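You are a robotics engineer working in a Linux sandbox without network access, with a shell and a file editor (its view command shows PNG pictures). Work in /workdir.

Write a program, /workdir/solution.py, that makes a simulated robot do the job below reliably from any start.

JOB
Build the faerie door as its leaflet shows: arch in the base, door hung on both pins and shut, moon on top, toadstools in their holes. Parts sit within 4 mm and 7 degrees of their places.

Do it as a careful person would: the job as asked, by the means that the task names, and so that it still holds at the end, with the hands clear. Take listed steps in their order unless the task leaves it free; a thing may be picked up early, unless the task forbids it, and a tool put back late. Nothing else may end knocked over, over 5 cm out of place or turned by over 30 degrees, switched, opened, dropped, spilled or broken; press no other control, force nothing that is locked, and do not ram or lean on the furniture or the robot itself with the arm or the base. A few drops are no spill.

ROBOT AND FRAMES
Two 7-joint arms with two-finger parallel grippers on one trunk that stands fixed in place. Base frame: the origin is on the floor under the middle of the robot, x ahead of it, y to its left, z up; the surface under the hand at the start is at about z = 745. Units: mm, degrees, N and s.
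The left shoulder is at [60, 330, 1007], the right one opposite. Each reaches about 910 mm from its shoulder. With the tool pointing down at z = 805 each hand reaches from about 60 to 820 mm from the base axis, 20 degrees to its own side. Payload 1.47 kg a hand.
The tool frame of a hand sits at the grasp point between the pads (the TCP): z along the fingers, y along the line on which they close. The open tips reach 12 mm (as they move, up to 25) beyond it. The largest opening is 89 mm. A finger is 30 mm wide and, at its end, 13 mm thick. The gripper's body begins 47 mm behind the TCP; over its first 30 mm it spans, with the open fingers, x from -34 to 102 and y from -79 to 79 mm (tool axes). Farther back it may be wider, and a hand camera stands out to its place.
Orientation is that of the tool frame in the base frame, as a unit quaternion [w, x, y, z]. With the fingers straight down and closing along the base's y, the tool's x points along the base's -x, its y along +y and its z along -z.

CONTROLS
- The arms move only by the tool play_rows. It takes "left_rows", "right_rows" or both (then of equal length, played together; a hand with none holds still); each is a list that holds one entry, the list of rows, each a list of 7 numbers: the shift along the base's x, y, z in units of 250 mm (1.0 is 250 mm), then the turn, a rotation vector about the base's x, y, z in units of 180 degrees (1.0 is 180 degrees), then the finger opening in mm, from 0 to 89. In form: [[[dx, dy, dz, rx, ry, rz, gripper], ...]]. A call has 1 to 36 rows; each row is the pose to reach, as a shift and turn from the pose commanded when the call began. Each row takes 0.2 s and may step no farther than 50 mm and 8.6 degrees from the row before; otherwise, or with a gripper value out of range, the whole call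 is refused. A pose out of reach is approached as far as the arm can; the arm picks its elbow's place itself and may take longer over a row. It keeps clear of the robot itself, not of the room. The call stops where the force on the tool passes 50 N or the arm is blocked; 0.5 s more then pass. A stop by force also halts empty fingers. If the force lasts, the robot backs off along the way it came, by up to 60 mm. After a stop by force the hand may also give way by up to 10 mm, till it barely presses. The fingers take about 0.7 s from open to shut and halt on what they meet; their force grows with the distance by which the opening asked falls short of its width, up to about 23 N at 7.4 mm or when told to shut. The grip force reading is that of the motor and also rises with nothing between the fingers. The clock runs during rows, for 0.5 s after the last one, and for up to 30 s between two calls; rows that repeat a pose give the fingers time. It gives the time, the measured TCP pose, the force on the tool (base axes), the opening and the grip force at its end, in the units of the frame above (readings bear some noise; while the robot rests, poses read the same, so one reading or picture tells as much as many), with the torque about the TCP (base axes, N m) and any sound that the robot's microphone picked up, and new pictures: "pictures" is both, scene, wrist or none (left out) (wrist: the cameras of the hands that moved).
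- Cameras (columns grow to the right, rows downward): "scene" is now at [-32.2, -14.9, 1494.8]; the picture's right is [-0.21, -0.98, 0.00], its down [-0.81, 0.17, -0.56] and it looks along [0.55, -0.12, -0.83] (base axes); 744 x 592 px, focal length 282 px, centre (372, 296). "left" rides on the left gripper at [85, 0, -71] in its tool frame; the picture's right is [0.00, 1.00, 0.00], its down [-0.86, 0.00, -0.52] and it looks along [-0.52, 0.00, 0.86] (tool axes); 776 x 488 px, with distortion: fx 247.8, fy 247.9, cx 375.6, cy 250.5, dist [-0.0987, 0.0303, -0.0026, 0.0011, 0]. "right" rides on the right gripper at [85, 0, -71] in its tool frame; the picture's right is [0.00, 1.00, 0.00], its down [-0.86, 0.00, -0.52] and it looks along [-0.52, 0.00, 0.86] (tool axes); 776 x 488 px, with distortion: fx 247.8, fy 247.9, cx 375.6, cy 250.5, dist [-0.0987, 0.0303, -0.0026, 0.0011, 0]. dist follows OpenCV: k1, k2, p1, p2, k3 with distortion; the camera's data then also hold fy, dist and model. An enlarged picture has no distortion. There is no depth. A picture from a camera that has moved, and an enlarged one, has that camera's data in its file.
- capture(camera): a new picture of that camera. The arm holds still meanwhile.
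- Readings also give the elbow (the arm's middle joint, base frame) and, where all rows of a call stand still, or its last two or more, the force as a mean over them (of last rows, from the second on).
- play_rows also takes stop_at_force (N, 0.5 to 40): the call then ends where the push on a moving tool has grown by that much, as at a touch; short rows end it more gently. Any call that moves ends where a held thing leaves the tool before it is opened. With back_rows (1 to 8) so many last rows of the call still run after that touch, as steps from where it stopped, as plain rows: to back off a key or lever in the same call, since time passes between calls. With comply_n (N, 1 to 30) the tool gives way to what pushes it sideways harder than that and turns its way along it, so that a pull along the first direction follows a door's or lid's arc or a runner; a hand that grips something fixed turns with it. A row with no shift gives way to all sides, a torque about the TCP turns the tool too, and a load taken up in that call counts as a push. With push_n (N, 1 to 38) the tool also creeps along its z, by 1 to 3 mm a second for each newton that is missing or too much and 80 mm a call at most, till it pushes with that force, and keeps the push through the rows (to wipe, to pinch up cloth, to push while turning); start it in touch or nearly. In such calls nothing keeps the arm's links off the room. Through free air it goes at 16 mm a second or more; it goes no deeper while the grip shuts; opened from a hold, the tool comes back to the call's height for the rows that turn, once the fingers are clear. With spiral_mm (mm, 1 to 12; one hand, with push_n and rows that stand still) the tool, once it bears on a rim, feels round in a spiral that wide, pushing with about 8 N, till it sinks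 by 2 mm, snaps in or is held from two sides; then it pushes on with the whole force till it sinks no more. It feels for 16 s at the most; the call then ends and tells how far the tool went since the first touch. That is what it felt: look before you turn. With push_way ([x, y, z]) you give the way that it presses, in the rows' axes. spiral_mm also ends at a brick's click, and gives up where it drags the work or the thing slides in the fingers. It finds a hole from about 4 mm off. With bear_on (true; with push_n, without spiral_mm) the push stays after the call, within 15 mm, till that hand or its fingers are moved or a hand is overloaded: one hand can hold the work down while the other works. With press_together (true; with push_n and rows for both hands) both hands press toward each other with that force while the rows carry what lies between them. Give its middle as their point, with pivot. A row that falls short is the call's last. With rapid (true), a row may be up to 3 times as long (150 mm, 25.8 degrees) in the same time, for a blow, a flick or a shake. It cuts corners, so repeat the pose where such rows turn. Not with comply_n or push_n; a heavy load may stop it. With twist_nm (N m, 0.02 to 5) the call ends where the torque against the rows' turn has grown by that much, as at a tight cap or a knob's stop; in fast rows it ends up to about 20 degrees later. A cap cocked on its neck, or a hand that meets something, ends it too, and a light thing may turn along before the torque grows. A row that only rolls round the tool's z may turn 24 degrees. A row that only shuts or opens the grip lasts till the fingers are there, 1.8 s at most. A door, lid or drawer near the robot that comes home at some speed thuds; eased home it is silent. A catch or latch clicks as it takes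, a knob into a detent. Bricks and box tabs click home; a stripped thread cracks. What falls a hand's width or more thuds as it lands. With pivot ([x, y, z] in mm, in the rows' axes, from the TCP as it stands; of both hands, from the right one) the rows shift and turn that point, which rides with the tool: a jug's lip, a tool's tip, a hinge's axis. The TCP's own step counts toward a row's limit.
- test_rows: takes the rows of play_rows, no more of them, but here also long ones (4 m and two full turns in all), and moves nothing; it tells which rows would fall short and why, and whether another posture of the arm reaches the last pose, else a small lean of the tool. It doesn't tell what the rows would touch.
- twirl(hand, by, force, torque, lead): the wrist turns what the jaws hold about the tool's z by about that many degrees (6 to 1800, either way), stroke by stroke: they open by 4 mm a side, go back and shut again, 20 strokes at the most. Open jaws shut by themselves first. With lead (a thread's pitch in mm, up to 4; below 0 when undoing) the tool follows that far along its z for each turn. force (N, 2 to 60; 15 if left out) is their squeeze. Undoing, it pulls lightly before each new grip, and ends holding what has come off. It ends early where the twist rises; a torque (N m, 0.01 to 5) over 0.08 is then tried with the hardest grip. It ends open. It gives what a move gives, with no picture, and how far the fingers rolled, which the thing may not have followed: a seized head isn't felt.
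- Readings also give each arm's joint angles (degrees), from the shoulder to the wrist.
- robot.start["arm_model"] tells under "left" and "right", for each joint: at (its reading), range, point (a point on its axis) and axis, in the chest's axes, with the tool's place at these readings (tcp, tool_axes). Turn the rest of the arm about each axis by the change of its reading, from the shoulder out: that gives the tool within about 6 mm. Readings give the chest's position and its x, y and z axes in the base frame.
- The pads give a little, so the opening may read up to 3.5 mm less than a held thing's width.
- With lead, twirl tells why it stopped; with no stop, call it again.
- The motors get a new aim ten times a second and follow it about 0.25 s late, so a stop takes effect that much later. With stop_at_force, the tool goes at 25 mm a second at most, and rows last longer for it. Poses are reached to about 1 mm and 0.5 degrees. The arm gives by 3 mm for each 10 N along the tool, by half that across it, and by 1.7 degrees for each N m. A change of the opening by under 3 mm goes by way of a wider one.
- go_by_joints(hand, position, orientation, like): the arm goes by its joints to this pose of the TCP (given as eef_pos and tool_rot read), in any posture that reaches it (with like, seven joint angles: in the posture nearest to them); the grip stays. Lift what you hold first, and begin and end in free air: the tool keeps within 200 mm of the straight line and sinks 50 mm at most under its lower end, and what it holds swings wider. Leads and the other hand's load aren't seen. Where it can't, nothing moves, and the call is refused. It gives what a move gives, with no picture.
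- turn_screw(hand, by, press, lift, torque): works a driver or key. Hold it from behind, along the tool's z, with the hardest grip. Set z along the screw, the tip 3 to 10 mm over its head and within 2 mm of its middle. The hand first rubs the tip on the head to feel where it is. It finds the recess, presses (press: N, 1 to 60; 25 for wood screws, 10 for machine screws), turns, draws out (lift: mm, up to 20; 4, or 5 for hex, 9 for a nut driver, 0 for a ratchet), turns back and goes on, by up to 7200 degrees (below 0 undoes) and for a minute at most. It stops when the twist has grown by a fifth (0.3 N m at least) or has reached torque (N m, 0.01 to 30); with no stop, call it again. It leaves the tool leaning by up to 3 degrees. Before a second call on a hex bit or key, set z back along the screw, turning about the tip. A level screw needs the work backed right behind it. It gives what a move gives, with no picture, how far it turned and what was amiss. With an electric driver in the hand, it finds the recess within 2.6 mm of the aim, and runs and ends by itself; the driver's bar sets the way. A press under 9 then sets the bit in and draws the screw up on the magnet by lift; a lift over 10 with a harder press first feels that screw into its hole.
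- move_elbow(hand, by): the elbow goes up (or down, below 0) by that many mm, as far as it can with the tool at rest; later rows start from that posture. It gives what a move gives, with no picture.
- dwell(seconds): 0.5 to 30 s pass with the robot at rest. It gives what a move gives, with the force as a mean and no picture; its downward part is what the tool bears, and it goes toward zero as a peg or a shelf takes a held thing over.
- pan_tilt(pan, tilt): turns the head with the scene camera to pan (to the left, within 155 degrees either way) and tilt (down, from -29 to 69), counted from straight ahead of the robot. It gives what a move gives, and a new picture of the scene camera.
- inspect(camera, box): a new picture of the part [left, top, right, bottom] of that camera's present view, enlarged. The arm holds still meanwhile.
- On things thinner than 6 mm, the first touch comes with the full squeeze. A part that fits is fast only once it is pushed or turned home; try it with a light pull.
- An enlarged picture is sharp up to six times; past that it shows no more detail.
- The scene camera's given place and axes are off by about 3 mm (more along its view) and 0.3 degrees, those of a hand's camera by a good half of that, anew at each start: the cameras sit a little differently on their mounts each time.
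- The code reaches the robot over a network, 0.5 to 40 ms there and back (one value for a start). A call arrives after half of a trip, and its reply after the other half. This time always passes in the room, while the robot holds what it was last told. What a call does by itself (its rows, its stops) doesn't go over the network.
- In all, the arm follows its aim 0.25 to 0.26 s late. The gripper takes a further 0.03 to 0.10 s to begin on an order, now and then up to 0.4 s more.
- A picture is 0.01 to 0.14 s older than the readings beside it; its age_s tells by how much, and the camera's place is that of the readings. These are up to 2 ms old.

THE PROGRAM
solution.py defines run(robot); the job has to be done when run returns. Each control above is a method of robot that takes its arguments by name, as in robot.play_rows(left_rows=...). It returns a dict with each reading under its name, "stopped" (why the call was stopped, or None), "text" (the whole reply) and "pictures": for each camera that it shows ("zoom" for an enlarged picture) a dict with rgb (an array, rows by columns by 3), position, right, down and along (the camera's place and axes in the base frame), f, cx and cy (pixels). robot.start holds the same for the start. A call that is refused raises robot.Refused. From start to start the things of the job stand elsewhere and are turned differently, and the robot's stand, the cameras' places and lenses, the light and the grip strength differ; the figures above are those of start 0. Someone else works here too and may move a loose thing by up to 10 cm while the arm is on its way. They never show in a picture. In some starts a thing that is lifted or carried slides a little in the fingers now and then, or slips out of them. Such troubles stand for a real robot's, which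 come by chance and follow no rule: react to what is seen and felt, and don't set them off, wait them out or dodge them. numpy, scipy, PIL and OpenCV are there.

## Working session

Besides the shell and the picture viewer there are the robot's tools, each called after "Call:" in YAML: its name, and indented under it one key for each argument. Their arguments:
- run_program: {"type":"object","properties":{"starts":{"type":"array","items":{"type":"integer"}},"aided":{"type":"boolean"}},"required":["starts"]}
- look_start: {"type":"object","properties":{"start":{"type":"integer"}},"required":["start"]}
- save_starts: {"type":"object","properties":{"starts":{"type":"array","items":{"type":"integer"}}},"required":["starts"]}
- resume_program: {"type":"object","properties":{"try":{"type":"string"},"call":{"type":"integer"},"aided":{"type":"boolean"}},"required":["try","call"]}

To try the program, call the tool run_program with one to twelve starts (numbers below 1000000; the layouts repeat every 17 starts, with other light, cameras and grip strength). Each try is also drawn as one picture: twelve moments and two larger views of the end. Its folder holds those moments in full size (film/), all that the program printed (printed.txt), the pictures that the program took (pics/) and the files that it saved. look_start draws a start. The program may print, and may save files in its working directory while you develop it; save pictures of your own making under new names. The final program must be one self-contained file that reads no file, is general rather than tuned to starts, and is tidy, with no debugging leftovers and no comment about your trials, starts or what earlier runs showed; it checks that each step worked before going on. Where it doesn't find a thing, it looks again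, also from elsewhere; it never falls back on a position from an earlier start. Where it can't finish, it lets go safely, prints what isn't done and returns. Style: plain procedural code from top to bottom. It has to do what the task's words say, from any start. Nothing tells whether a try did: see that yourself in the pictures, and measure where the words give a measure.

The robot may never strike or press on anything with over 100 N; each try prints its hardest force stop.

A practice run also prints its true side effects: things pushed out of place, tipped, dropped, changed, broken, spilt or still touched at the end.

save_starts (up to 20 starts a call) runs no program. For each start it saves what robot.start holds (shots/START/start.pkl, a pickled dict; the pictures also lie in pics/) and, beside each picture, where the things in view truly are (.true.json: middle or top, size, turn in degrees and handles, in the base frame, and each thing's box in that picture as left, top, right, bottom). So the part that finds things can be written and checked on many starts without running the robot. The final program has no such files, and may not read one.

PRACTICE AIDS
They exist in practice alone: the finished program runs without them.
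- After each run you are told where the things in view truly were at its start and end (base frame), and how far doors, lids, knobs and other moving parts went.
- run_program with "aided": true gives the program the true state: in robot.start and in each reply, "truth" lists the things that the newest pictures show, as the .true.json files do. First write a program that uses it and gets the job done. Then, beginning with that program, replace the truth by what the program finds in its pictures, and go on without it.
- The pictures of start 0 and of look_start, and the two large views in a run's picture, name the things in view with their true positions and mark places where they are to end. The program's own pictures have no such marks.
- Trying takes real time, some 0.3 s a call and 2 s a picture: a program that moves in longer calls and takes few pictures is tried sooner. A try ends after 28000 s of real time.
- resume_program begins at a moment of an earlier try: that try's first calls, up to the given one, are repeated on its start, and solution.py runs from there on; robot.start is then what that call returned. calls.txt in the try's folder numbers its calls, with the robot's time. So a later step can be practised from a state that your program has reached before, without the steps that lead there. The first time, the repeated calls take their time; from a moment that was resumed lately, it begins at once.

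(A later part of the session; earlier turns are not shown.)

```bash
cd /workdir; cat dev/src/30_vision*
```

```text
# ---------------------------------------------------------------- pictures

# Hue, saturation and brightness of each paint, with the table top taken as white.
COLOURS = dict(stone=((12, 68), (0.07, 0.33), (0.15, 0.85)), teal=((155, 205), (0.27, 2), (0.12, 2)),
               gold=((30, 54), (0.64, 2), (0.15, 3)), red=((-14, 14), (0.5, 2), (0.15, 3)),
               purple=((252, 305), (0.24, 2), (0.12, 2)), moss=((64, 100), (0.27, 0.62), (0.12, 0.9)),
               wood=((20, 46), (0.27, 0.64), (0.4, 3)), iron=((-180, 540), (-1, 2), (-1, 0.27)),
               cream=((22, 62), (0.1, 0.33), (0.55, 3)), paper=((-180, 540), (-1, 0.2), (0.95, 3)),
               ink=((-180, 540), (-1, 2), (-1, 0.6)), table=((-180, 540), (-1, 0.14), (0.55, 1.5)), plain=((0, 0), (2, 2), (0, 0)))


def likeness(rgb, paint):
    """From 0 to 1: how much each colour looks like a paint."""
    h, s, v = np.moveaxis(cv2.cvtColor(rgb, cv2.COLOR_RGB2HSV), -1, 0)
    hues, sats, values = COLOURS[PAINTS[paint]]
    h = (h - np.mean(hues) + 180) % 360 - 180 + np.mean(hues)
    like = 1.0
    for channel, (low, high), soft in ((h, hues, 8), (s, sats, 0.07), (v, values, 0.14)):
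        like = like * np.clip(np.minimum(channel - low, high - channel) / soft + 0.5, 0, 1)
    return like.astype(np.float32)


def paint_map(shot, paint):
    if paint not in shot['maps']:
        shot['maps'][paint] = likeness(shot['rgb'], paint)
    return shot['maps'][paint]


def project(shot, points):
    """Pixels and depths of points in the base frame."""
    local = apply(inverse(shot['camera']), points)
    depth = np.maximum(local[..., 2], 1.0)
    return local[..., :2] / depth[..., None] * shot['f'] + shot['centre'], depth


def rays(shot, pixels):
    local = np.c_[(np.reshape(pixels, (-1, 2)) - shot['centre']) / shot['f'], np.ones(np.size(pixels) // 2)]
    return unit(local @ shot['camera'][:3, :3].T)


def at_height(shot, pixels, z):
    eye, ways = shot['camera'][:3, 3], rays(shot, pixels)
    return eye + ways * ((z - eye[2]) / np.minimum(ways[:, 2:], -0.01))


def framed(shot, pixels, margin=0):
    return ((pixels >= margin) & (pixels <= np.array(shot['rgb'].shape[1::-1]) - 1 - margin)).all(axis=-1)


def lookup(image, pixels, outside=0.0):
    u, v = np.moveaxis(np.rint(np.clip(pixels, -1, 9999)).astype(int), -1, 0)
    inside = (u >= 0) & (v >= 0) & (u < image.shape[1]) & (v < image.shape[0])
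    return np.where(inside, image[v * inside, u * inside], outside)


def outline_mask(shot, shape, T, grow=0):
    mask = np.zeros(shot['rgb'].shape[:2], np.uint8)
    for piece in shape['solids']:
        pixels, depth = project(shot, apply(T, piece['hull'].points))
        if depth.min() > 10:
            cv2.fillConvexPoly(mask, cv2.convexHull(np.rint(pixels).astype(np.int32)), 1)
    return cv2.dilate(mask, np.ones((2 * grow + 1,) * 2, np.uint8)) > 0


def hidden(points, eye, things):
    """Which points lie behind one of the (shape, pose) things, seen from the eye."""
    blocked = np.zeros(len(points), bool)
    starts, ends = points + 2.0 * unit(eye - points), eye + 30.0 * unit(points - eye)
    for shape, T in things:
        middle = apply(T, shape['middle'])
        near = np.linalg.norm(np.cross(unit(points - eye), middle - eye), axis=1) < shape['radius']
        normals, offsets = shape['planes'][:, :3], shape['planes'][:, 3]
        here = apply(inverse(T), starts[near]) @ normals.T + offsets
        slope = apply(inverse(T), ends[near]) @ normals.T + offsets - here
        crossing = -here / np.where(abs(slope) < 1e-9, 1e-9, slope)
        enter = np.maximum.reduceat(np.where(slope < 0, crossing, 0), shape['starts'], axis=1).clip(0)
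        leave = np.minimum.reduceat(np.where(slope >= 0, crossing, 1), shape['starts'], axis=1).clip(None, 1)
        blocked[near] |= (enter < leave).any(axis=1)
    return blocked


# ---------------------------------------------------------------- fitting a shape to pictures

def match_edges(shape, T, shot, reach, others):
    """For each edge sample in view, the likeliest places of that edge in the picture, within reach mm."""
    edges, eye = shape['edges'], shot['camera'][:3, 3]
    towards = unit(apply(inverse(T), eye) - edges[:, :3])
    n1, n2 = edges[:, 6:9], edges[:, 9:12]
    f1, f2, bend = (n1 * towards).sum(axis=1), (n2 * towards).sum(axis=1), (n1 * n2).sum(axis=1)
    border = (f1 * f2 < 0) | ((bend > 0.9999) & (f1 > 0.2))
    crease = (bend < 0.6) & (np.minimum(f1, f2) > 0.15) & (reach < 3)
    points = apply(T, edges[:, :3])
    use = (border | crease) & (abs((edges[:, 3:6] * towards).sum(axis=1)) < 0.97) & framed(shot, project(shot, points)[0], 4)
    use[use] = ~hidden(points[use], eye, [(shape, T), *others, *shot['hands']])
    edges, points, border = edges[use], points[use], border[use]
    if not len(edges):
        return None
    pixels, depth = project(shot, points)
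    along = unit(project(shot, points + 0.1 * edges[:, 3:6] @ T[:3, :3].T)[0] - pixels)
    across = along[:, ::-1] * (1, -1)
    outward = project(shot, points + 0.1 * edges[:, 12:15] @ T[:3, :3].T)[0] - pixels
    across *= np.where((across * outward).sum(axis=1) < 0, -1, 1)[:, None]
    pitch = np.maximum(reach * shot['f'] / depth / 14, 0.6)
    offsets = pitch[:, None] * np.arange(-18, 19)
    profile = 0
    for aside in (-1.5, 0, 1.5):
        grid = ((pixels + aside * along)[:, None] + offsets[..., None] * across[:, None]).astype(np.float32)
        profile = profile + cv2.remap(shot['rgb'], grid, None, cv2.INTER_LINEAR, borderMode=cv2.BORDER_REPLICATE) / 3
    like = np.zeros(offsets.shape, np.float32)
    for paint in np.unique(edges[:, 15]).astype(int):
        like[edges[:, 15] == paint] = likeness(profile[edges[:, 15] == paint], paint)
    rise = np.linalg.norm(profile[:, 5:-3] - profile[:, 3:-5], axis=2)
    contrast = rise / (profile[:, 4:-4].mean(axis=2) + 0.15)
    ends_here = like[:, :-8] * (1 - like[:, 8:])
    worth = contrast ** 2 / (contrast ** 2 + 0.12 ** 2) * np.where(border[:, None], 0.25 + 0.75 * ends_here, 0.3)
    before, peak, after = rise[:, :-2], rise[:, 1:-1], rise[:, 2:]
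    worth = worth[:, 1:-1] * ((peak >= before) & (peak > after)) * np.sqrt(peak / (peak.max(axis=1, keepdims=True) + 1e-6))
    place = offsets[:, 5:-5] + pitch[:, None] * (after - before) / (2 * np.maximum(2 * peak - before - after, 1e-6))
    best = np.argsort(-worth, axis=1)[:, :3]
    return dict(shot=shot, local=edges[:, :3], across=across, border=border, worth=np.take_along_axis(worth, best, 1),
                place=np.take_along_axis(place, best, 1) + (pixels * across).sum(axis=1)[:, None])


def misfits(match, T, spread):
    """Each sample's distance to its best match in mm, that match's weight, and the way to move it there."""
    shot, across = match['shot'], match['across']
    points = apply(T, match['local'])
    pixels, depth = project(shot, points)
    miss = (match['place'] - (pixels * across).sum(axis=1)[:, None]) * (depth / shot['f'])[:, None]
    spread = np.maximum(spread, 0.6 * depth / shot['f'])[:, None]
    weight = match['worth'] / (1 + (miss / spread) ** 2) ** 2
    pick = np.arange(len(miss)), weight.argmax(axis=1)
    ways = np.c_[across, -((pixels - shot['centre']) * across).sum(axis=1) / shot['f']] @ shot['camera'][:3, :3].T
    return miss[pick], weight[pick], points, ways


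def fit(shape, T, shots, reaches=(6, 3, 1.5), doubt=(20, 20, 20, 20, 20, 20), axes=np.eye(3), others=(), mount=0):
    """Moves a shape from T till its edges lie on those in the pictures.

    doubt says how far T may be off along and about the given axes. With mount over 0, the camera's
    place on its mount is fitted too. Gives the pose, the share of edges that were met, and the mount's correction.
    """
    frame = np.kron(np.eye(2), axes)
    prior = np.diag(np.r_[np.zeros(6), 1 / (mount * np.array([2, 2, 3, 0.2, 0.2, 0.2]) + 1e-4) ** 2])
    prior[:6, :6] = frame @ np.diag(1 / np.array(doubt, float) ** 2) @ frame.T
    if 'round' in shape:
        prior[3:6, 3:6] += 100 * np.outer(T[:3, 2], T[:3, 2])
    moved, matches, correction = np.zeros(12), [], np.eye(4)
    cameras, shots = [shot['camera'] for shot in shots], [dict(shot) for shot in shots]
    for reach in reaches:
        matches = [m for m in (match_edges(shape, T, shot, reach, others) for shot in shots) if m]
        for spread in reach * np.array([0.8, 0.55, 0.4, 0.3, 0.25]):
            middle = apply(T, shape['middle'])
            normal, pull = prior.copy(), -prior @ moved
            for match in matches:
                miss, weight, points, ways = misfits(match, T, spread)
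                eye, axes_of_camera = match['shot']['camera'][:3, 3], match['shot']['camera'][:3, :3]
                J = np.c_[ways, np.radians(np.cross(points - middle, ways)), -ways @ axes_of_camera,
                          -np.radians(np.cross(points - eye, ways)) @ axes_of_camera]
                normal += J.T * weight @ J / 0.7 ** 2
                pull += J.T * weight @ miss / 0.7 ** 2
            step = np.linalg.solve(normal, pull)
            moved += step
            T = pose(middle + step[:3], turn(step[3:6])) @ shifted(T, -middle)
            correction = pose(moved[6:9], turn(moved[9:]))
            for shot, camera in zip(shots, cameras):
                shot['camera'] = camera @ correction
    met = [misfits(match, T, 0.6)[1][match['border']] for match in matches]
    met = np.concatenate(met + [np.zeros(5)])
    return T, float(np.minimum(met * 2, 1).mean()), correction


def colour_share(shape, T, shots, others):
    """The share of the shape's visible skin that has its colour in the pictures."""
    skin = shape['skin'][shape['skin'][:, 6] == shape['paint']][:400]
    points, met, seen = apply(T, skin[:, :3]), 0, 3
    for shot in shots:
        eye, pixels = shot['camera'][:3, 3], project(shot, points)[0]
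        facing = (skin[:, 3:6] @ T[:3, :3].T * unit(eye - points)).sum(axis=1).clip(0) * framed(shot, pixels)
        facing[facing > 0] *= ~hidden(points[facing > 0], eye, [(shape, T), *others, *shot['hands']])
        met, seen = met + facing @ lookup(paint_map(shot, shape['paint']), pixels), seen + facing.sum()
    return float(met / seen)


# ---------------------------------------------------------------- searching pictures for a shape

def evidence(shape, shot, others):
    """For each paint of a shape: 1 where the picture shows it, -1 where it shows that the shape is not there."""
    maps = np.array([paint_map(shot, paint) for paint in np.unique(painted(shape)[:, 6]).astype(int)])
    against = 1 - maps.max(axis=0)
    for other, T in [*others, *shot['hands']]:
        against[outline_mask(shot, other, T, 2)] = 0
    return maps - against


def painted(shape):
    return shape['skin'][shape['skin'][:, 6] != PAINTS.index('plain')]


def shrunk(image, shot, mm):
    """A picture averaged over cells some mm wide and framed with zeros, and the cells' width in pixels."""
    cell = max(1, round(mm * shot['f'] / shot['range']))
    rows, columns = np.array(image.shape) // cell
    small = cv2.resize(image[:rows * cell, :columns * cell], (columns, rows), interpolation=cv2.INTER_AREA)
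    return np.pad(cv2.blur(small, (3, 3)), 1), cell


def coverage(skin, layers, Rs, ps, shots, maps):
    """How well skin points would cover their paints in the pictures, for many poses at once."""
    total, points = 0, np.float32(np.c_[skin[:, :3], np.ones(len(skin))].T)
    for shot, (images, cell) in zip(shots, maps):
        (u0, v0), f, (_, rows, columns) = (shot['centre'] + 0.5) / cell + 1, shot['f'] / cell, images.shape
        lens = np.array([[f, 0, u0], [0, f, v0], [0, 0, 1]]) @ shot['camera'][:3, :3].T
        away = ps - shot['camera'][:3, 3]
        matrices = np.float32(lens @ np.concatenate([Rs, away[..., None]], axis=2)).transpose(1, 0, 2)
        u, v, depth = (matrices.reshape(-1, 4) @ points).reshape(3, len(ps), -1)
        near = 1 / np.maximum(depth, 20)
        cells = (v * near).clip(0, rows - 1).astype('i4') * columns + (u * near).clip(0, columns - 1).astype('i4')
        facing = np.float32(np.einsum('pi,pij->pj', -unit(away), Rs)) @ np.float32(skin[:, 3:6].T)
        weight = facing.clip(0) * np.minimum(np.float32(shot['range']) * near, 1.3) ** 2
        total = total + (images.take(cells + layers * rows * columns) * weight).sum(axis=1)
    return 4 * total / len(skin) / len(shots)


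def climb(shape, Rs, ps, shots, others, shifts=np.eye(3), turns=np.eye(3)):
    """Improves many guesses by random steps along and about the given axes; gives the best that differ."""
    middle = (ps + Rs @ shape['middle']).mean(axis=0)
    shots = [dict(shot, range=np.linalg.norm(shot['camera'][:3, 3] - middle)) for shot in shots]
    sharp, skin = [evidence(shape, shot, others) for shot in shots], painted(shape)
    layers = np.unique(skin[:, 6], return_inverse=True)[1]
    for scale, keep, count in ((0.25, 160, 70), (0.12, 60, 120), (0.06, 30, 200), (0.025, 30, 400)):
        mm = scale * shape['radius']
        maps = [[shrunk(image, shot, mm / 5) for image in images] for shot, images in zip(shots, sharp)]
        maps = [(np.array([image for image, _ in pairs]), pairs[0][1]) for pairs in maps]
        scores = coverage(skin[:count], layers[:count], Rs, ps, shots, maps)
        for size in (1.3, 1, 0.5) * 4:
            spin = Rotation.from_rotvec(RANDOM.normal(0, 1.2 * size * scale, (len(ps), len(turns))) @ turns).as_matrix()
            new_Rs = spin @ Rs
            new_ps = ps + (Rs - new_Rs) @ shape['middle'] + RANDOM.normal(0, 0.7 * size * mm, (len(ps), len(shifts))) @ shifts
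            new = coverage(skin[:count], layers[:count], new_Rs, new_ps, shots, maps)
            better = new > scores
            Rs, ps, scores = np.where(better[:, None, None], new_Rs, Rs), np.where(better[:, None], new_ps, ps), np.maximum(new, scores)
        order = np.argsort(-scores)[:keep]
        Rs, ps, scores = Rs[order], ps[order], scores[order]
    best = []
    for R, p, score in zip(Rs, ps, scores):
        if all(np.linalg.norm(p - T[:3, 3]) > 0.3 * shape['radius'] or angle(R[:, 2], T[:3, 2]) > 25 for T, _ in best):
            best.append((pose(p, R), float(score)))
    return best[:3]


def colour_spots(shape, shots, points, others, most):
    """The points where the pictures agree best on a patch of the shape's colour."""
    score, seen = np.zeros(len(points)), np.full(len(points), 0.5)
    for shot in shots:
        like, pixels = paint_map(shot, shape['paint']), project(shot, points)[0]
        scale = shot['f'] / np.linalg.norm(shot['camera'][:3, 3] - points.mean(axis=0))
        spot, around = (cv2.blur(like, (2 * round(mm * scale) + 1,) * 2) for mm in (6, 1.5 * shape['radius']))
        open_view = ~np.any([outline_mask(shot, *thing) for thing in [*others, *shot['hands']]], axis=0)
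        score += lookup(spot - around, pixels)
        seen += lookup(np.maximum(open_view, like), pixels)
    score, spots = score / seen, []
    while len(spots) < most and score.max() > 0.15:
        spots.append(points[score.argmax()])
        score[np.linalg.norm(points - spots[-1], axis=1) < 1.3 * shape['radius']] = 0
    return spots
```

View /tmp/a.png

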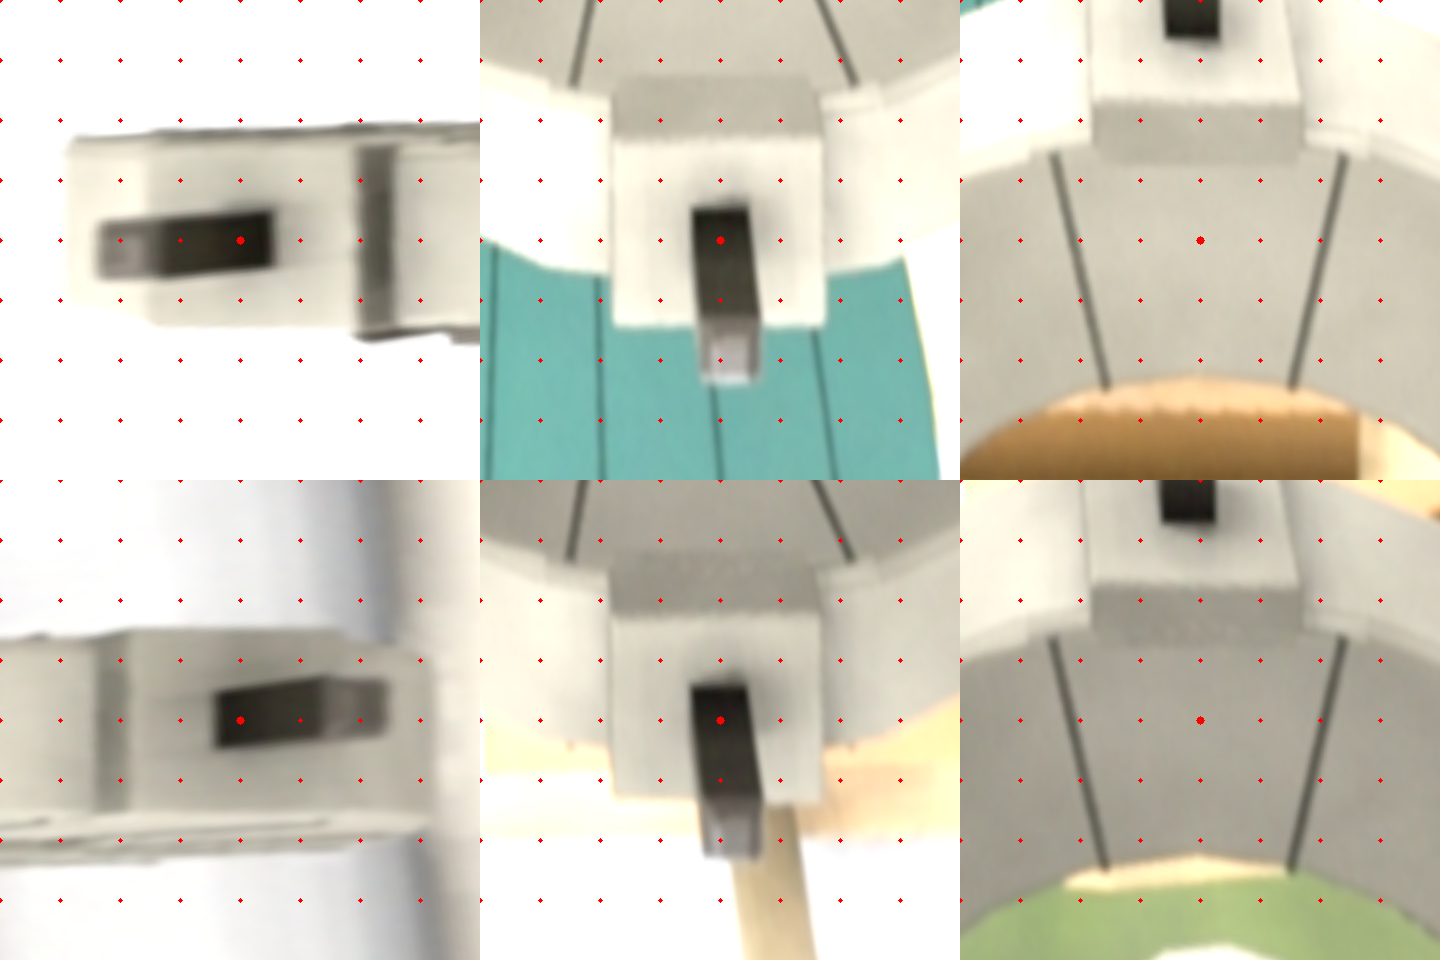

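```bash
cd /workdir; cat dev/src/40_arms*
```

```text
# ---------------------------------------------------------------- arms

HANDS = ('left', 'right')
DOWN = np.diag([-1.0, 1, -1])
# An idle hand waits here, out of the way and with its camera on the work.
PARKED = dict(left=pose((390, 400, 1170), turn(Z, -75) @ DOWN @ turn(Y, -38)),
              right=pose((370, -330, 1170), turn(Z, 55) @ DOWN @ turn(Y, -36)))
LOWEST_JOINTS = np.array([-170, -110, -1, 15, -165, 14, -167])
HIGHEST_JOINTS = np.array([170, 110, 1, 163, 165, 160, 167])
# How near a hand may come to each thing.
MARGINS = dict(table=0.7, board=0.7, base=1, arch=1, door=2, moon=3, red=3, purple=3, leaflet=6, clutter=0, walls=0, unknown=0)

STATE = {}  # the robot, and its newest readings
GRIP = {}   # the opening last asked of each hand
HELD = {}   # for a hand that holds a part: its name, and its pose in the tool frame
WORLD = {}  # the pose of each thing and zone


class Setback(Exception):
    """A step did not go as planned."""


def command(control, **arguments):
    try:
        reply = getattr(STATE['robot'], control)(**arguments)
    except STATE['robot'].Refused as refusal:
        raise Setback(f'{control} was refused: {refusal}')
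    STATE.update(reply)
    return reply


def tool(hand):
    w, x, y, z = STATE[hand + '_tool_rot']
    return pose(STATE[hand + '_eef_pos'], Rotation.from_quat([x, y, z, w]).as_matrix())


def joints(hand):
    return np.array(STATE[hand + '_joint angles'], float)


def other_hand(hand):
    return HANDS[hand == 'left']


def forward(hand, q):
    """The tool's pose, and a point on and the direction of each joint's axis."""
    model = STATE['arm_model'][hand]
    R, p = np.array(STATE['chest axes'], float).T, np.array(STATE['chest position'], float)
    points, axes = [], []
    for point, axis, change in zip(np.array(model['point']), np.array(model['axis']), q - model['at']):
        points.append(R @ point + p)
        axes.append(R @ axis)
        R = R @ turn(axis, change)
        p = points[-1] - R @ point
    return pose(R @ model['tcp'] + p, R @ np.array(model['tool_axes']).T), np.array(points), np.array(axes)


def shoulder(hand):
    return STATE['chest position'] + np.array(STATE['arm_model'][hand]['point'][0]) @ STATE['chest axes']


def solve(hand, T, q):
    """Joint angles near q that bring the tool to T with the elbow upright, or None."""
    free = np.array([1, 1, 0, 1, 1, 1, 1])
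    q = q * free + (q[2], 0, 0, 0, 0, 0, 0)
    for _ in range(20):
        now, points, axes = forward(hand, q)
        error = np.r_[(T[:3, 3] - now[:3, 3]) / 300, cv2.Rodrigues(T[:3, :3] @ now[:3, :3].T)[0].ravel()]
        if np.linalg.norm(error) < 0.003:
            return q
        J = np.r_[np.cross(axes, now[:3, 3] - points).T / 300, axes.T] * free
        step = J.T @ np.linalg.solve(J @ J.T + 0.002 * np.eye(6), error)
        q = q + np.degrees(step) * min(1, 0.5 / abs(step).max())
    return None


def posture(hand, T, near=None):
    """Like solve, but within the joints' ranges, or at least no farther out of them than near."""
    if near is None:
        _, points, axes = forward(hand, np.zeros(7))
        x, y, _ = apply(T, (0, 0, -250)) - points[0]
        near = np.array([np.degrees(np.arctan2(y, x)) * axes[0, 2], 0, 0, 105, 0, 75, 0])
        now, _, axes = forward(hand, near)
        twist = now[:3, :3].T @ T[:3, :3]
        spin = np.degrees(np.arctan2(twist[1, 0] - twist[0, 1], twist[0, 0] + twist[1, 1])) * (axes[6] @ now[:3, 2])
        q = solve(hand, T, near + (0, 0, 0, 0, 0, 0, spin))
        q = q if q is None else (q + 180) % 360 - 180
    else:
        q = solve(hand, T, near)
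    inside = q is not None and (q > np.minimum(LOWEST_JOINTS, near - 1)).all() and (q < np.maximum(HIGHEST_JOINTS, near + 1)).all()
    return q if inside else None


def arm_balls(hand, q):
    """Centres and radii of balls that cover the forearm and wrist (the first eight), the upper arm and the hand."""
    T, points, _ = forward(hand, q)
    forearm = [points[3] + share * (points[5] - points[3]) for share in np.linspace(0, 1, 6)]
    wrist = apply(T, [(0, 0, -265), (0, 0, -200)])
    rest = [points[1], (points[1] + points[3]) / 2, *apply(T, [(0, 0, -90), (75, 0, -90), (0, 0, -10)])]
    return np.array([*forearm, *wrist, *rest]), np.array([80, 75, 70, 65, 65, 65, 60, 55, 80, 75, 95, 45, 65])


@lru_cache(maxsize=None)
def parked_balls(hand):
    return arm_balls(hand, posture(hand, PARKED[hand]))


def room(hand, T, q, opening, load=None, ignore=(), extra=0):
    """How many mm the arm, the hand and its load have to spare, up to 25. Loose parts get an extra margin."""
    fingers, (balls, radii) = hand_shape(round(opening)), arm_balls(hand, q)
    theirs, their_radii = parked_balls(other_hand(hand))
    spare = (np.linalg.norm(balls[:, None] - theirs, axis=2) - radii[:, None] - their_radii).min()
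    own = apply(T, fingers['points'])
    carried = apply(T @ load[1], SHAPES[load[0]]['points']) if load else np.zeros((0, 3))
    for name, place in WORLD.items():
        shape = SHAPES[name]
        if name in ignore or spare < 0:
            continue
        gap = min(least_gap(shape, place, carried), (gaps(shape, apply(inverse(place), balls[:8])) - radii[:8]).min())
        if shape['radius'] < 100:
            gap = min(gap, least_gap(fingers, T, apply(place, shape['points'])))
        else:
            gap = min(gap, least_gap(shape, place, own))
        spare = min(spare, gap - MARGINS[name] - extra * (name in ('moon', 'red', 'purple')))
    return min(spare, 25.0)


def line(A, B, step=25.0, degrees=7.0):
    distance, turned = apart(A, B)
    count = int(max(distance / step, turned / degrees)) + 1
    return [between(A, B, (i + 1) / count) for i in range(count)]


def route(hand, start, q0, end, q1, opening, load=None):
    """A low path with room to spare between two poses: up, across and down. None if there is none."""
    first, last = (dict(T=T, q=q, spare=room(hand, T, q, opening, load), cost=0) for T, q in ((start, q0), (end, q1)))

    def walk(poses, q, wanted):
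        for T in poses:
            before, q = q, posture(hand, T, q)
            if q is None or abs(q - before).max() > 30:
                return None
            spare = room(hand, T, q, opening, load)
            if spare < wanted(T):
                return None
        return dict(T=T, q=q, spare=spare)

    def tops(foot):
        found = [foot]
        for inward in (0, 0.5):
            way, top = Z + inward * unit((shoulder(hand) - foot['T'][:3, 3]) * (1, 1, 0)), foot
            for rise in (30, 65, 110, 160, 220, 290):
                top = walk(line(top['T'], shifted(foot['T'], rise * way)), top['q'], lambda T: min(foot['spare'] - 1.5, 6))
                if top is None or top['T'][2, 3] > 1200:
                    break
                found.append(dict(top, cost=rise * (1 + inward)))
        return found

    def across(a, b):
        def wanted(T):
            return min([16] + [top['spare'] - 1.5 + 0.15 * np.linalg.norm((T - top['T'])[:3, 3]) for top in (a, b)])
        count = int(max(apart(a['T'], b['T'])[0] / 25, abs(b['q'] - a['q']).sum() / 7)) + 1
        qs = np.linspace(a['q'], b['q'], count + 1)[1:]
        points = np.linspace(a['T'][:3, 3], b['T'][:3, 3], count + 1)[1:]
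        poses = [pose(p, forward(hand, q)[0][:3, :3]) for p, q in zip(points[:-1], qs)] + [b['T']]
        likely = all(walk([poses[i]], qs[i], wanted) for i in {count // 2, count // 4, 3 * count // 4})
        return poses if likely and walk(poses, a['q'], wanted) else None

    direct = min(first['spare'], last['spare']) > 6 and across(first, last)
    if direct:
        return direct
    for a, b in sorted(product(tops(first), tops(last)), key=lambda pair: sum(top['cost'] - 12 * min(top['spare'], 16) for top in pair)):
        poses = across(a, b)
        if poses:
            return line(start, a['T']) + [a['T']] + poses + [b['T']] + line(b['T'], end)
    return None


def play(hand, poses, opening=None, **options):
    """Moves through the poses. Gives why it stopped early, or None."""
    GRIP[hand] = GRIP[hand] if opening is None else float(opening)
    for first in range(0, len(poses), 36):
        start = tool(hand)
        rows, last = [], start
        for T in poses[first:first + 36]:
            last = line(last, T, 48, 8.4)[0]
            rows.append([*((last[:3, 3] - start[:3, 3]) / 250).tolist(),
                         *(turn_vector(last[:3, :3] @ start[:3, :3].T) / 180).tolist(), GRIP[hand]])
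        reply = command('play_rows', **{hand + '_rows': [rows]}, **options)
        if hand in HELD and GRIP[hand] == 0 and ('left the tool' in str(reply['stopped']) or reply[hand + '_grip_width'] < 2):
            raise Setback(f'the {HELD.pop(hand)[0]} left the fingers')
        if reply['stopped']:
            return reply['stopped']
    return None


def follow(hand, poses, opening=None):
    stopped = play(hand, poses + poses[-1:], opening)
    distance, turned = apart(tool(hand), poses[-1])
    if stopped or distance > 8 or turned > 4:
        raise Setback(f'the {hand} arm did not get there ({stopped})')


def settle(hand, T, **options):
    """A short straight move, corrected till the tool reads T as nearly as the joints allow."""
    for _ in range(3):
        stopped = play(hand, line(tool(hand), T, 4 if options else 12, 3), **options)
        distance, turned = apart(tool(hand), T)
        if stopped or (distance < 0.8 and turned < 0.5):
            return stopped
    return None


def feel(hand, T, step, force):
    """Goes straight to T in short steps, but no farther than a touch. Gives whether it touched."""
    return bool(play(hand, line(tool(hand), T, step, 2), stop_at_force=force))


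def swing(hand, T):
    """Goes to T by the joints, with the elbow upright. For free air only."""
    x, y, z, w = Rotation.from_matrix(T[:3, :3]).as_quat().tolist()
    like = posture(hand, T)
    command('go_by_joints', hand=hand, position=T[:3, 3].tolist(), orientation=[w, x, y, z],
            like=(joints(hand) if like is None else like).tolist())


def parked(hand):
    return max(apart(tool(hand), PARKED[hand])) < 10


def travel(hand, T, opening=89):
    """Takes the hand and its load to T, with the other arm out of the way. Gives whether there was a clear path."""
    park(other_hand(hand))
    q1, load = posture(hand, T), HELD.get(hand)
    if q1 is None:
        return False
    if parked(hand):
        ready = posture(hand, pose((440, 110 if hand == 'left' else -110, WORLD['table'][2, 3] + 340), DOWN))
        swing(hand, forward(hand, np.r_[ready[:6], q1[6]])[0])
    start, q0 = tool(hand), solve(hand, tool(hand), joints(hand))
    poses = route(hand, start, joints(hand) if q0 is None else q0, T, q1, STATE[hand + '_grip_width'] if load else opening, load)
    if poses:
        follow(hand, poses, None if load else opening)
        sag = forward(hand, q1)[1][3, 2] - forward(hand, joints(hand))[1][3, 2]
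        if sag > 35:
            command('move_elbow', hand=hand, by=float(sag))
    return bool(poses)


def rise(hand):
    """Takes the hand up, and a little towards its shoulder, till it is over everything on the table."""
    T = tool(hand)
    lift = WORLD['table'][2, 3] + 270 - T[2, 3]
    if lift > 0:
        inward = unit((shoulder(hand) - T[:3, 3]) * (1, 1, 0))
        back = shifted(T, -min(lift, 50) * T[:3, 2])
        top = shifted(back, Z * (T[2, 3] + lift - back[2, 3]) + inward * 0.3 * lift * (joints(hand)[3] > 115))
        play(hand, line(T, back, 10) + line(back, top))


def park(hand):
    if not parked(hand):
        rise(hand)
        swing(hand, PARKED[hand])
```

```bash
cd /workdir; cat dev/src/50_looking*
```

```text
# ---------------------------------------------------------------- looking

PARTS = ('arch', 'door', 'moon', 'red', 'purple')
FLAT = (20, 20, 0.01, 0.002, 0.002, 10)  # the doubt about a thing that stands flat at a known height
WHITE = {}  # for each camera: the table's colour
MOUNT = {}  # for each camera: its pose on the hand, or the correction of its given pose on the head


def camera_pose(picture):
    left, _, right = np.linalg.svd(np.array([picture['right'], picture['down'], picture['along']]).T)
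    return pose(picture['position'], left @ right)


def eye(camera):
    return (STATE['scene'] if camera == 'scene' else tool(camera)) @ MOUNT[camera]


def robot_parts():
    """The hands and the links of the arms, which may hide things."""
    parts = [(hand_shape(round(STATE[hand + '_grip_width'])), tool(hand)) for hand in HANDS]
    for hand in HANDS:
        shoulder, elbow, wrist = forward(hand, joints(hand))[1][[1, 3, 5]]
        for a, b in ((elbow, shoulder), (wrist, elbow)):
            parts.append((ARM_LINK, pose(a, turn(unit(np.cross(Z, b - a)), angle(Z, b - a)))))
    return parts


def photograph(camera, points, margin=15):
    """An enlarged picture of the points, with some mm around them."""
    lens = STATE['robot'].start['pictures'][camera]
    local = apply(inverse(eye(camera)), points)
    depth = np.maximum(local[:, 2:], 40)
    flat = np.vstack([(local[:, :2] + side * margin) / depth for side in (-1, 1)]).clip(-1.3, 1.3)
    k1, k2 = lens.get('dist', (0, 0))[:2]
    r2 = (flat ** 2).sum(axis=1, keepdims=True)
    size = np.array(lens['rgb'].shape[1::-1])
    pixels = (flat * (1 + k1 * r2 + k2 * r2 ** 2) * lens['f'] + (lens['cx'], lens['cy'])).clip(0, size)
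    half = size / 2 * np.clip((np.ptp(pixels, axis=0) / size).max(), 1 / 6, 1)
    centre = np.clip((pixels.min(axis=0) + pixels.max(axis=0)) / 2, half, size - half)
    box = np.rint([*(centre - half), *(centre + half)]).astype(int).tolist()
    picture = command('inspect', camera=camera, box=box)['pictures']['zoom']
    shot = dict(rgb=cv2.GaussianBlur(np.float32(picture['rgb']), (0, 0), 0.8), f=picture['f'], maps={},
                camera=eye(camera), centre=np.array([picture['cx'], picture['cy']]) - 0.5, hands=robot_parts())
    if camera not in WHITE:
        WHITE[camera] = table_colour(shot)
    shot['rgb'] /= WHITE[camera]
    return shot


def table_colour(shot):
    grid = apply(WORLD['table'], [(x, y, 0) for x in range(-350, 351, 10) for y in range(-220, 221, 10)])
    pixels = project(shot, grid)[0]
    u, v = np.rint(pixels[framed(shot, pixels)]).astype(int).T
    colours = shot['rgb'][v, u]
    greyness = colours.min(axis=1) / (colours.max(axis=1) + 1)
    colours = colours[greyness >= min(0.75, np.percentile(greyness, 85))]
    return np.median(colours[colours.sum(axis=1) >= np.percentile(colours.sum(axis=1), 40)], axis=0)


def corners(name, T=None):
    return apply(WORLD[name] if T is None else T, SHAPES[name]['corners'])


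def in_the_way(name, supports=True):
    """The other things that may hide some of this one."""
    names = PARTS + (('base', 'board') if supports else ())
    return ([(SHAPES[n], WORLD[n]) for n in names if n != name and n in WORLD]
            + [(SHAPES[n], tool(hand) @ G) for hand, (n, G) in HELD.items() if n != name])


def viewpoint(hand, middle, distance, sights, name=None, lean=10):
    """Takes the hand to where its camera sees the middle from a new side. Gives whether it could."""
    lens, now, options = MOUNT[hand][:3, 3], joints(hand), []
    spot = lens + distance * np.array([-0.36, 0, 0.93])
    probes = apply(WORLD[name], painted(SHAPES[name])[:60, :3]) if name in WORLD else middle[None]
    for yaw, tilt, back in product(range(0, 360, 30), (-15, 0, 15, 30, 45), (0, 50, 110)):
        R = turn(Z, yaw) @ DOWN @ turn(Y, -tilt)
        T = pose(middle - R @ (spot + back * unit(spot - lens)), R)
        sight = unit(apply(T, lens) - middle)
        sameness = max([0] + [45 - angle(sight, earlier) for earlier in sights])
        options.append((sameness + 0.15 * back + 0.4 * abs(tilt - lean), T, sight))
    options.sort(key=lambda option: option[0])
    scored = []
    for cost, T, sight in options:
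        if scored and cost > min(score[0] for score in scored) and len(scored) > 5:
            break
        q = posture(hand, T)
        if q is not None and room(hand, T, q, 89, HELD.get(hand)) > 12:
            covered = hidden(probes, apply(T, lens), in_the_way(name, False)).mean()
            scored.append((cost + 0.05 * abs(q - now).max() + 60 * covered, T, sight))
    for _, T, sight in sorted(scored, key=lambda score: score[0])[:4]:
        if travel(hand, T):
            sights.append(sight)
            return True
    return False


def views(hand, name, leans=(10, 10), margin=20):
    """Pictures of a thing from several sides."""
    shape, sights = SHAPES[name], []
    middle, distance = apply(WORLD[name], shape['middle']), 165 + 0.9 * shape['radius']
    return [photograph(hand, corners(name), margin) for lean in leans if viewpoint(hand, middle, distance, sights, name, lean)]


def nearest_hand(point):
    """The hand to look with: the one that is out already, unless the point is far from it."""
    def cost(hand):
        distance = np.linalg.norm((point - shoulder(hand))[:2])
        return max(distance, 600) + 0.1 * distance + 60 * parked(hand)
    return min(HANDS, key=cost)


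def measure(name, T, shots, reaches=(6, 3, 1.5, 1), doubt=(20,) * 6, axes=np.eye(3)):
    """Fits a thing to pictures. Gives its pose, and from 0 to 1 how sure it is that the thing is there."""
    others = in_the_way(name)
    T, met, _ = fit(SHAPES[name], T, shots, reaches, doubt, axes, others)
    return T, met * min(1, colour_share(SHAPES[name], T, shots, others) / 0.7)


def align(shot, name, reaches, doubt):
    """Corrects a picture's camera by a thing whose pose is known. Gives the correction and the share of edges met."""
    _, met, correction = fit(SHAPES[name], WORLD[name], [shot], reaches, (0.001,) * 6, others=in_the_way(name), mount=doubt)
    shot['camera'] = shot['camera'] @ correction
    return correction, met


def rests(name, T):
    """Whether a part at T would touch something without sinking into the table or the leaflet."""
    points = apply(T, SHAPES[name]['points'])
    gap = {n: least_gap(SHAPES[n], WORLD[n], points) for n in WORLD if n not in (name, 'unknown', 'clutter', 'walls')}
    return min(gap.values()) < 8 and gap['table'] > -6 and gap.get('leaflet', 0) > -8


def search(name, shots, points):
    """The likeliest pose of a part near any of the points, however it lies, and how sure that is."""
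    shape, others, found = SHAPES[name], in_the_way(name, False), [(None, 0)]
    skin = shape['skin'][shape['skin'][:, 6] == shape['paint'], :3]
    if 'leaflet' in WORLD:
        points = points[gaps(SHAPES['leaflet'], apply(inverse(WORLD['leaflet']), points)) > 6]
    for spot in colour_spots(shape, shots, points, others, 5):
        Rs = Rotation.from_quat(RANDOM.normal(size=(1500, 4))).as_matrix()
        ps = spot - np.einsum('nij,nj->ni', Rs, RANDOM.choice(skin, len(Rs)))
        for guess, _ in climb(shape, Rs, ps, shots, others):
            for spin in (0, 180) if name in ('arch', 'door') else (0,):
                T, sure = measure(name, guess @ pose(R=turn(Z, spin)), shots, (8, 4, 2, 1.5))
                found.append((T, sure * (1 if rests(name, T) else 0.4)))
        if max(sure for _, sure in found) > 0.5:
            break
    return max(found, key=lambda candidate: candidate[1])


def search_flat(name, shots, z, yaws):
    """The likeliest pose of a thing that stands flat at height z, and how sure that is."""
    Rs = np.array([turn(Z, yaw) for yaw in RANDOM.uniform(*yaws, 2500)])
    ps = RANDOM.uniform((280, -480, z), (900, 480, z), (len(Rs), 3))
    found = []
    for guess, score in climb(SHAPES[name], Rs, ps, shots, in_the_way(name, False), np.array([X, Y]), np.array([Z])):
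        for spin in (0, 180):
            T = guess @ pose(R=turn(Z, spin))
            if yaws[0] <= np.degrees(np.arctan2(T[1, 0], T[0, 0])) <= yaws[1]:
                T, sure = measure(name, T, shots, (16, 8, 4, 2), FLAT)
                found.append((T, sure * min(1, max(score, 0) / 0.6)))
    return max(found + [(None, 0)], key=lambda candidate: candidate[1])


def grid_around(T, half_width, half_depth, step=8):
    """Points over the table around a pose."""
    xs, ys = np.arange(-half_width, half_width + 1, step), np.arange(-half_depth, half_depth + 1, step)
    return apply(T, list(product(xs, ys, (6, 16, 35, 60, 80, 120))))


def set_board(T):
    WORLD.update(board=T, table=T, clutter=pose(T[:3, 3]))


def scene_picture(pan, tilt):
    """Both arms out of the way, and the table as the head sees it."""
    for hand in HANDS:
        park(hand)
    STATE['scene'] = camera_pose(command('pan_tilt', pan=pan, tilt=tilt)['pictures']['scene'])
    return photograph('scene', apply(WORLD['table'], list(product((-450, 450), (-250, 380), (0, 220)))), 0)


def find_furniture():
    """The board, the base and the leaflet, roughly, from the head."""
    for pan, tilt in ((0, 54), (-12, 50), (12, 58)):
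        shots = [scene_picture(pan, tilt)]
        z = WORLD['table'][2, 3]
        found = dict(board=search_flat('board', shots, z, (-175, -5)), base=search_flat('base', shots, z + 9, (-180, 180)),
                     leaflet=search_flat('leaflet', shots, z, (-150, -30)))
        WORLD.update({name: T for name, (T, sure) in found.items() if sure > 0.15})
        if all(name in WORLD for name in found):
            break
    if 'board' not in WORLD or 'base' not in WORLD:
        raise Setback('the board or the base is not to be seen')
    set_board(WORLD['board'])
    return shots[0]


def calibrate(hand):
    """Finds how a camera sits on its hand, from pictures of the base taken at several turns and leans."""
    shots = views(hand, 'base', (0, 35, 0, 35))
    T, met, correction = fit(SHAPES['base'], WORLD['base'], shots, (16, 8, 4, 2, 1.5, 1), (20, 20, 20, 0.005, 0.005, 20), mount=1)
    if met < 0.35:
        raise Setback(f'the {hand} camera does not see the base')
    WORLD['base'], MOUNT[hand] = T, MOUNT[hand] @ correction


def overview(hand):
    """Wide pictures of the board and the table around it, from above."""
    shots, sights = [], []
    for x in (-120, 120, 0):
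        middle = apply(WORLD['board'], (x, 0, 20))
        if viewpoint(hand, middle, 340, sights, lean=0):
            shots.append(photograph(hand, apply(WORLD['board'], list(product((x - 230, x + 230), (-220, 220), (0,)))), 0))
    return shots


def find_parts(shots):
    """Confirms each part where it was last seen, or else searches the whole table for it."""
    for name in ('door', 'red', 'purple', 'moon', 'arch'):
        if any(name == held for held, _ in HELD.values()):
            continue
        T, sure = measure(name, WORLD[name], shots, (8, 4, 2, 1.5)) if name in WORLD else (None, 0)
        if sure < 0.4:
            T, sure = max((T, sure), search(name, shots, grid_around(WORLD['board'], 400, 300)), key=lambda found: found[1])
        WORLD.pop(name, None)
        if sure > 0.15:
            WORLD[name] = T


def survey():
    """Looks over the whole table from a safe height."""
    for hand in HANDS:
        rise(hand)
    WORLD['unknown'] = WORLD['table']
    shots = overview(nearest_hand(WORLD['board'][:3, 3]))
    del WORLD['unknown']
    set_board(measure('board', WORLD['board'], shots, (16, 8, 4, 2), FLAT)[0])
    scene = scene_picture(RANDOM.uniform(-8, 8), 54)
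    T, sure = measure('base', WORLD['base'], shots, (8, 4, 2), FLAT)
    if sure < 0.3:
        T, sure = search_flat('base', shots, WORLD['base'][2, 3], (-180, 180))
    WORLD['base'] = T if sure > 0.2 else WORLD['base']
    MOUNT['scene'] = MOUNT['scene'] @ align(scene, 'base', (16, 8, 4, 2), 1.5)[0]
    if 'leaflet' in WORLD:
        WORLD['leaflet'] = measure('leaflet', WORLD['leaflet'], [scene], (16, 8, 4), FLAT)[0]
    find_parts(shots + [scene])


def locate(name):
    """Measures a thing from close by; if it is not where it was, looks around it and then over the whole table."""
    for _ in range(5):
        if name in WORLD:
            before = WORLD[name]
            hand = nearest_hand(before[:3, 3])
            shots = views(hand, name) or views(other_hand(hand), name)
            T, sure = measure(name, before, shots) if shots else (None, 0)
            if sure < 0.45 and shots and name in PARTS:
                ground = pose((*apply(before, SHAPES[name]['middle'])[:2], WORLD['table'][2, 3]))
                T, sure = max((T, sure), search(name, shots, grid_around(ground, 100, 100, 5)), key=lambda found: found[1])
            if sure > 0.3:
                WORLD[name] = T
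                if len(shots) > 1 and np.linalg.norm(corners(name).mean(axis=0) - corners(name, before).mean(axis=0)) < 25:
                    return
                continue
        survey()
    raise Setback(f'the {name} is not to be found')
```

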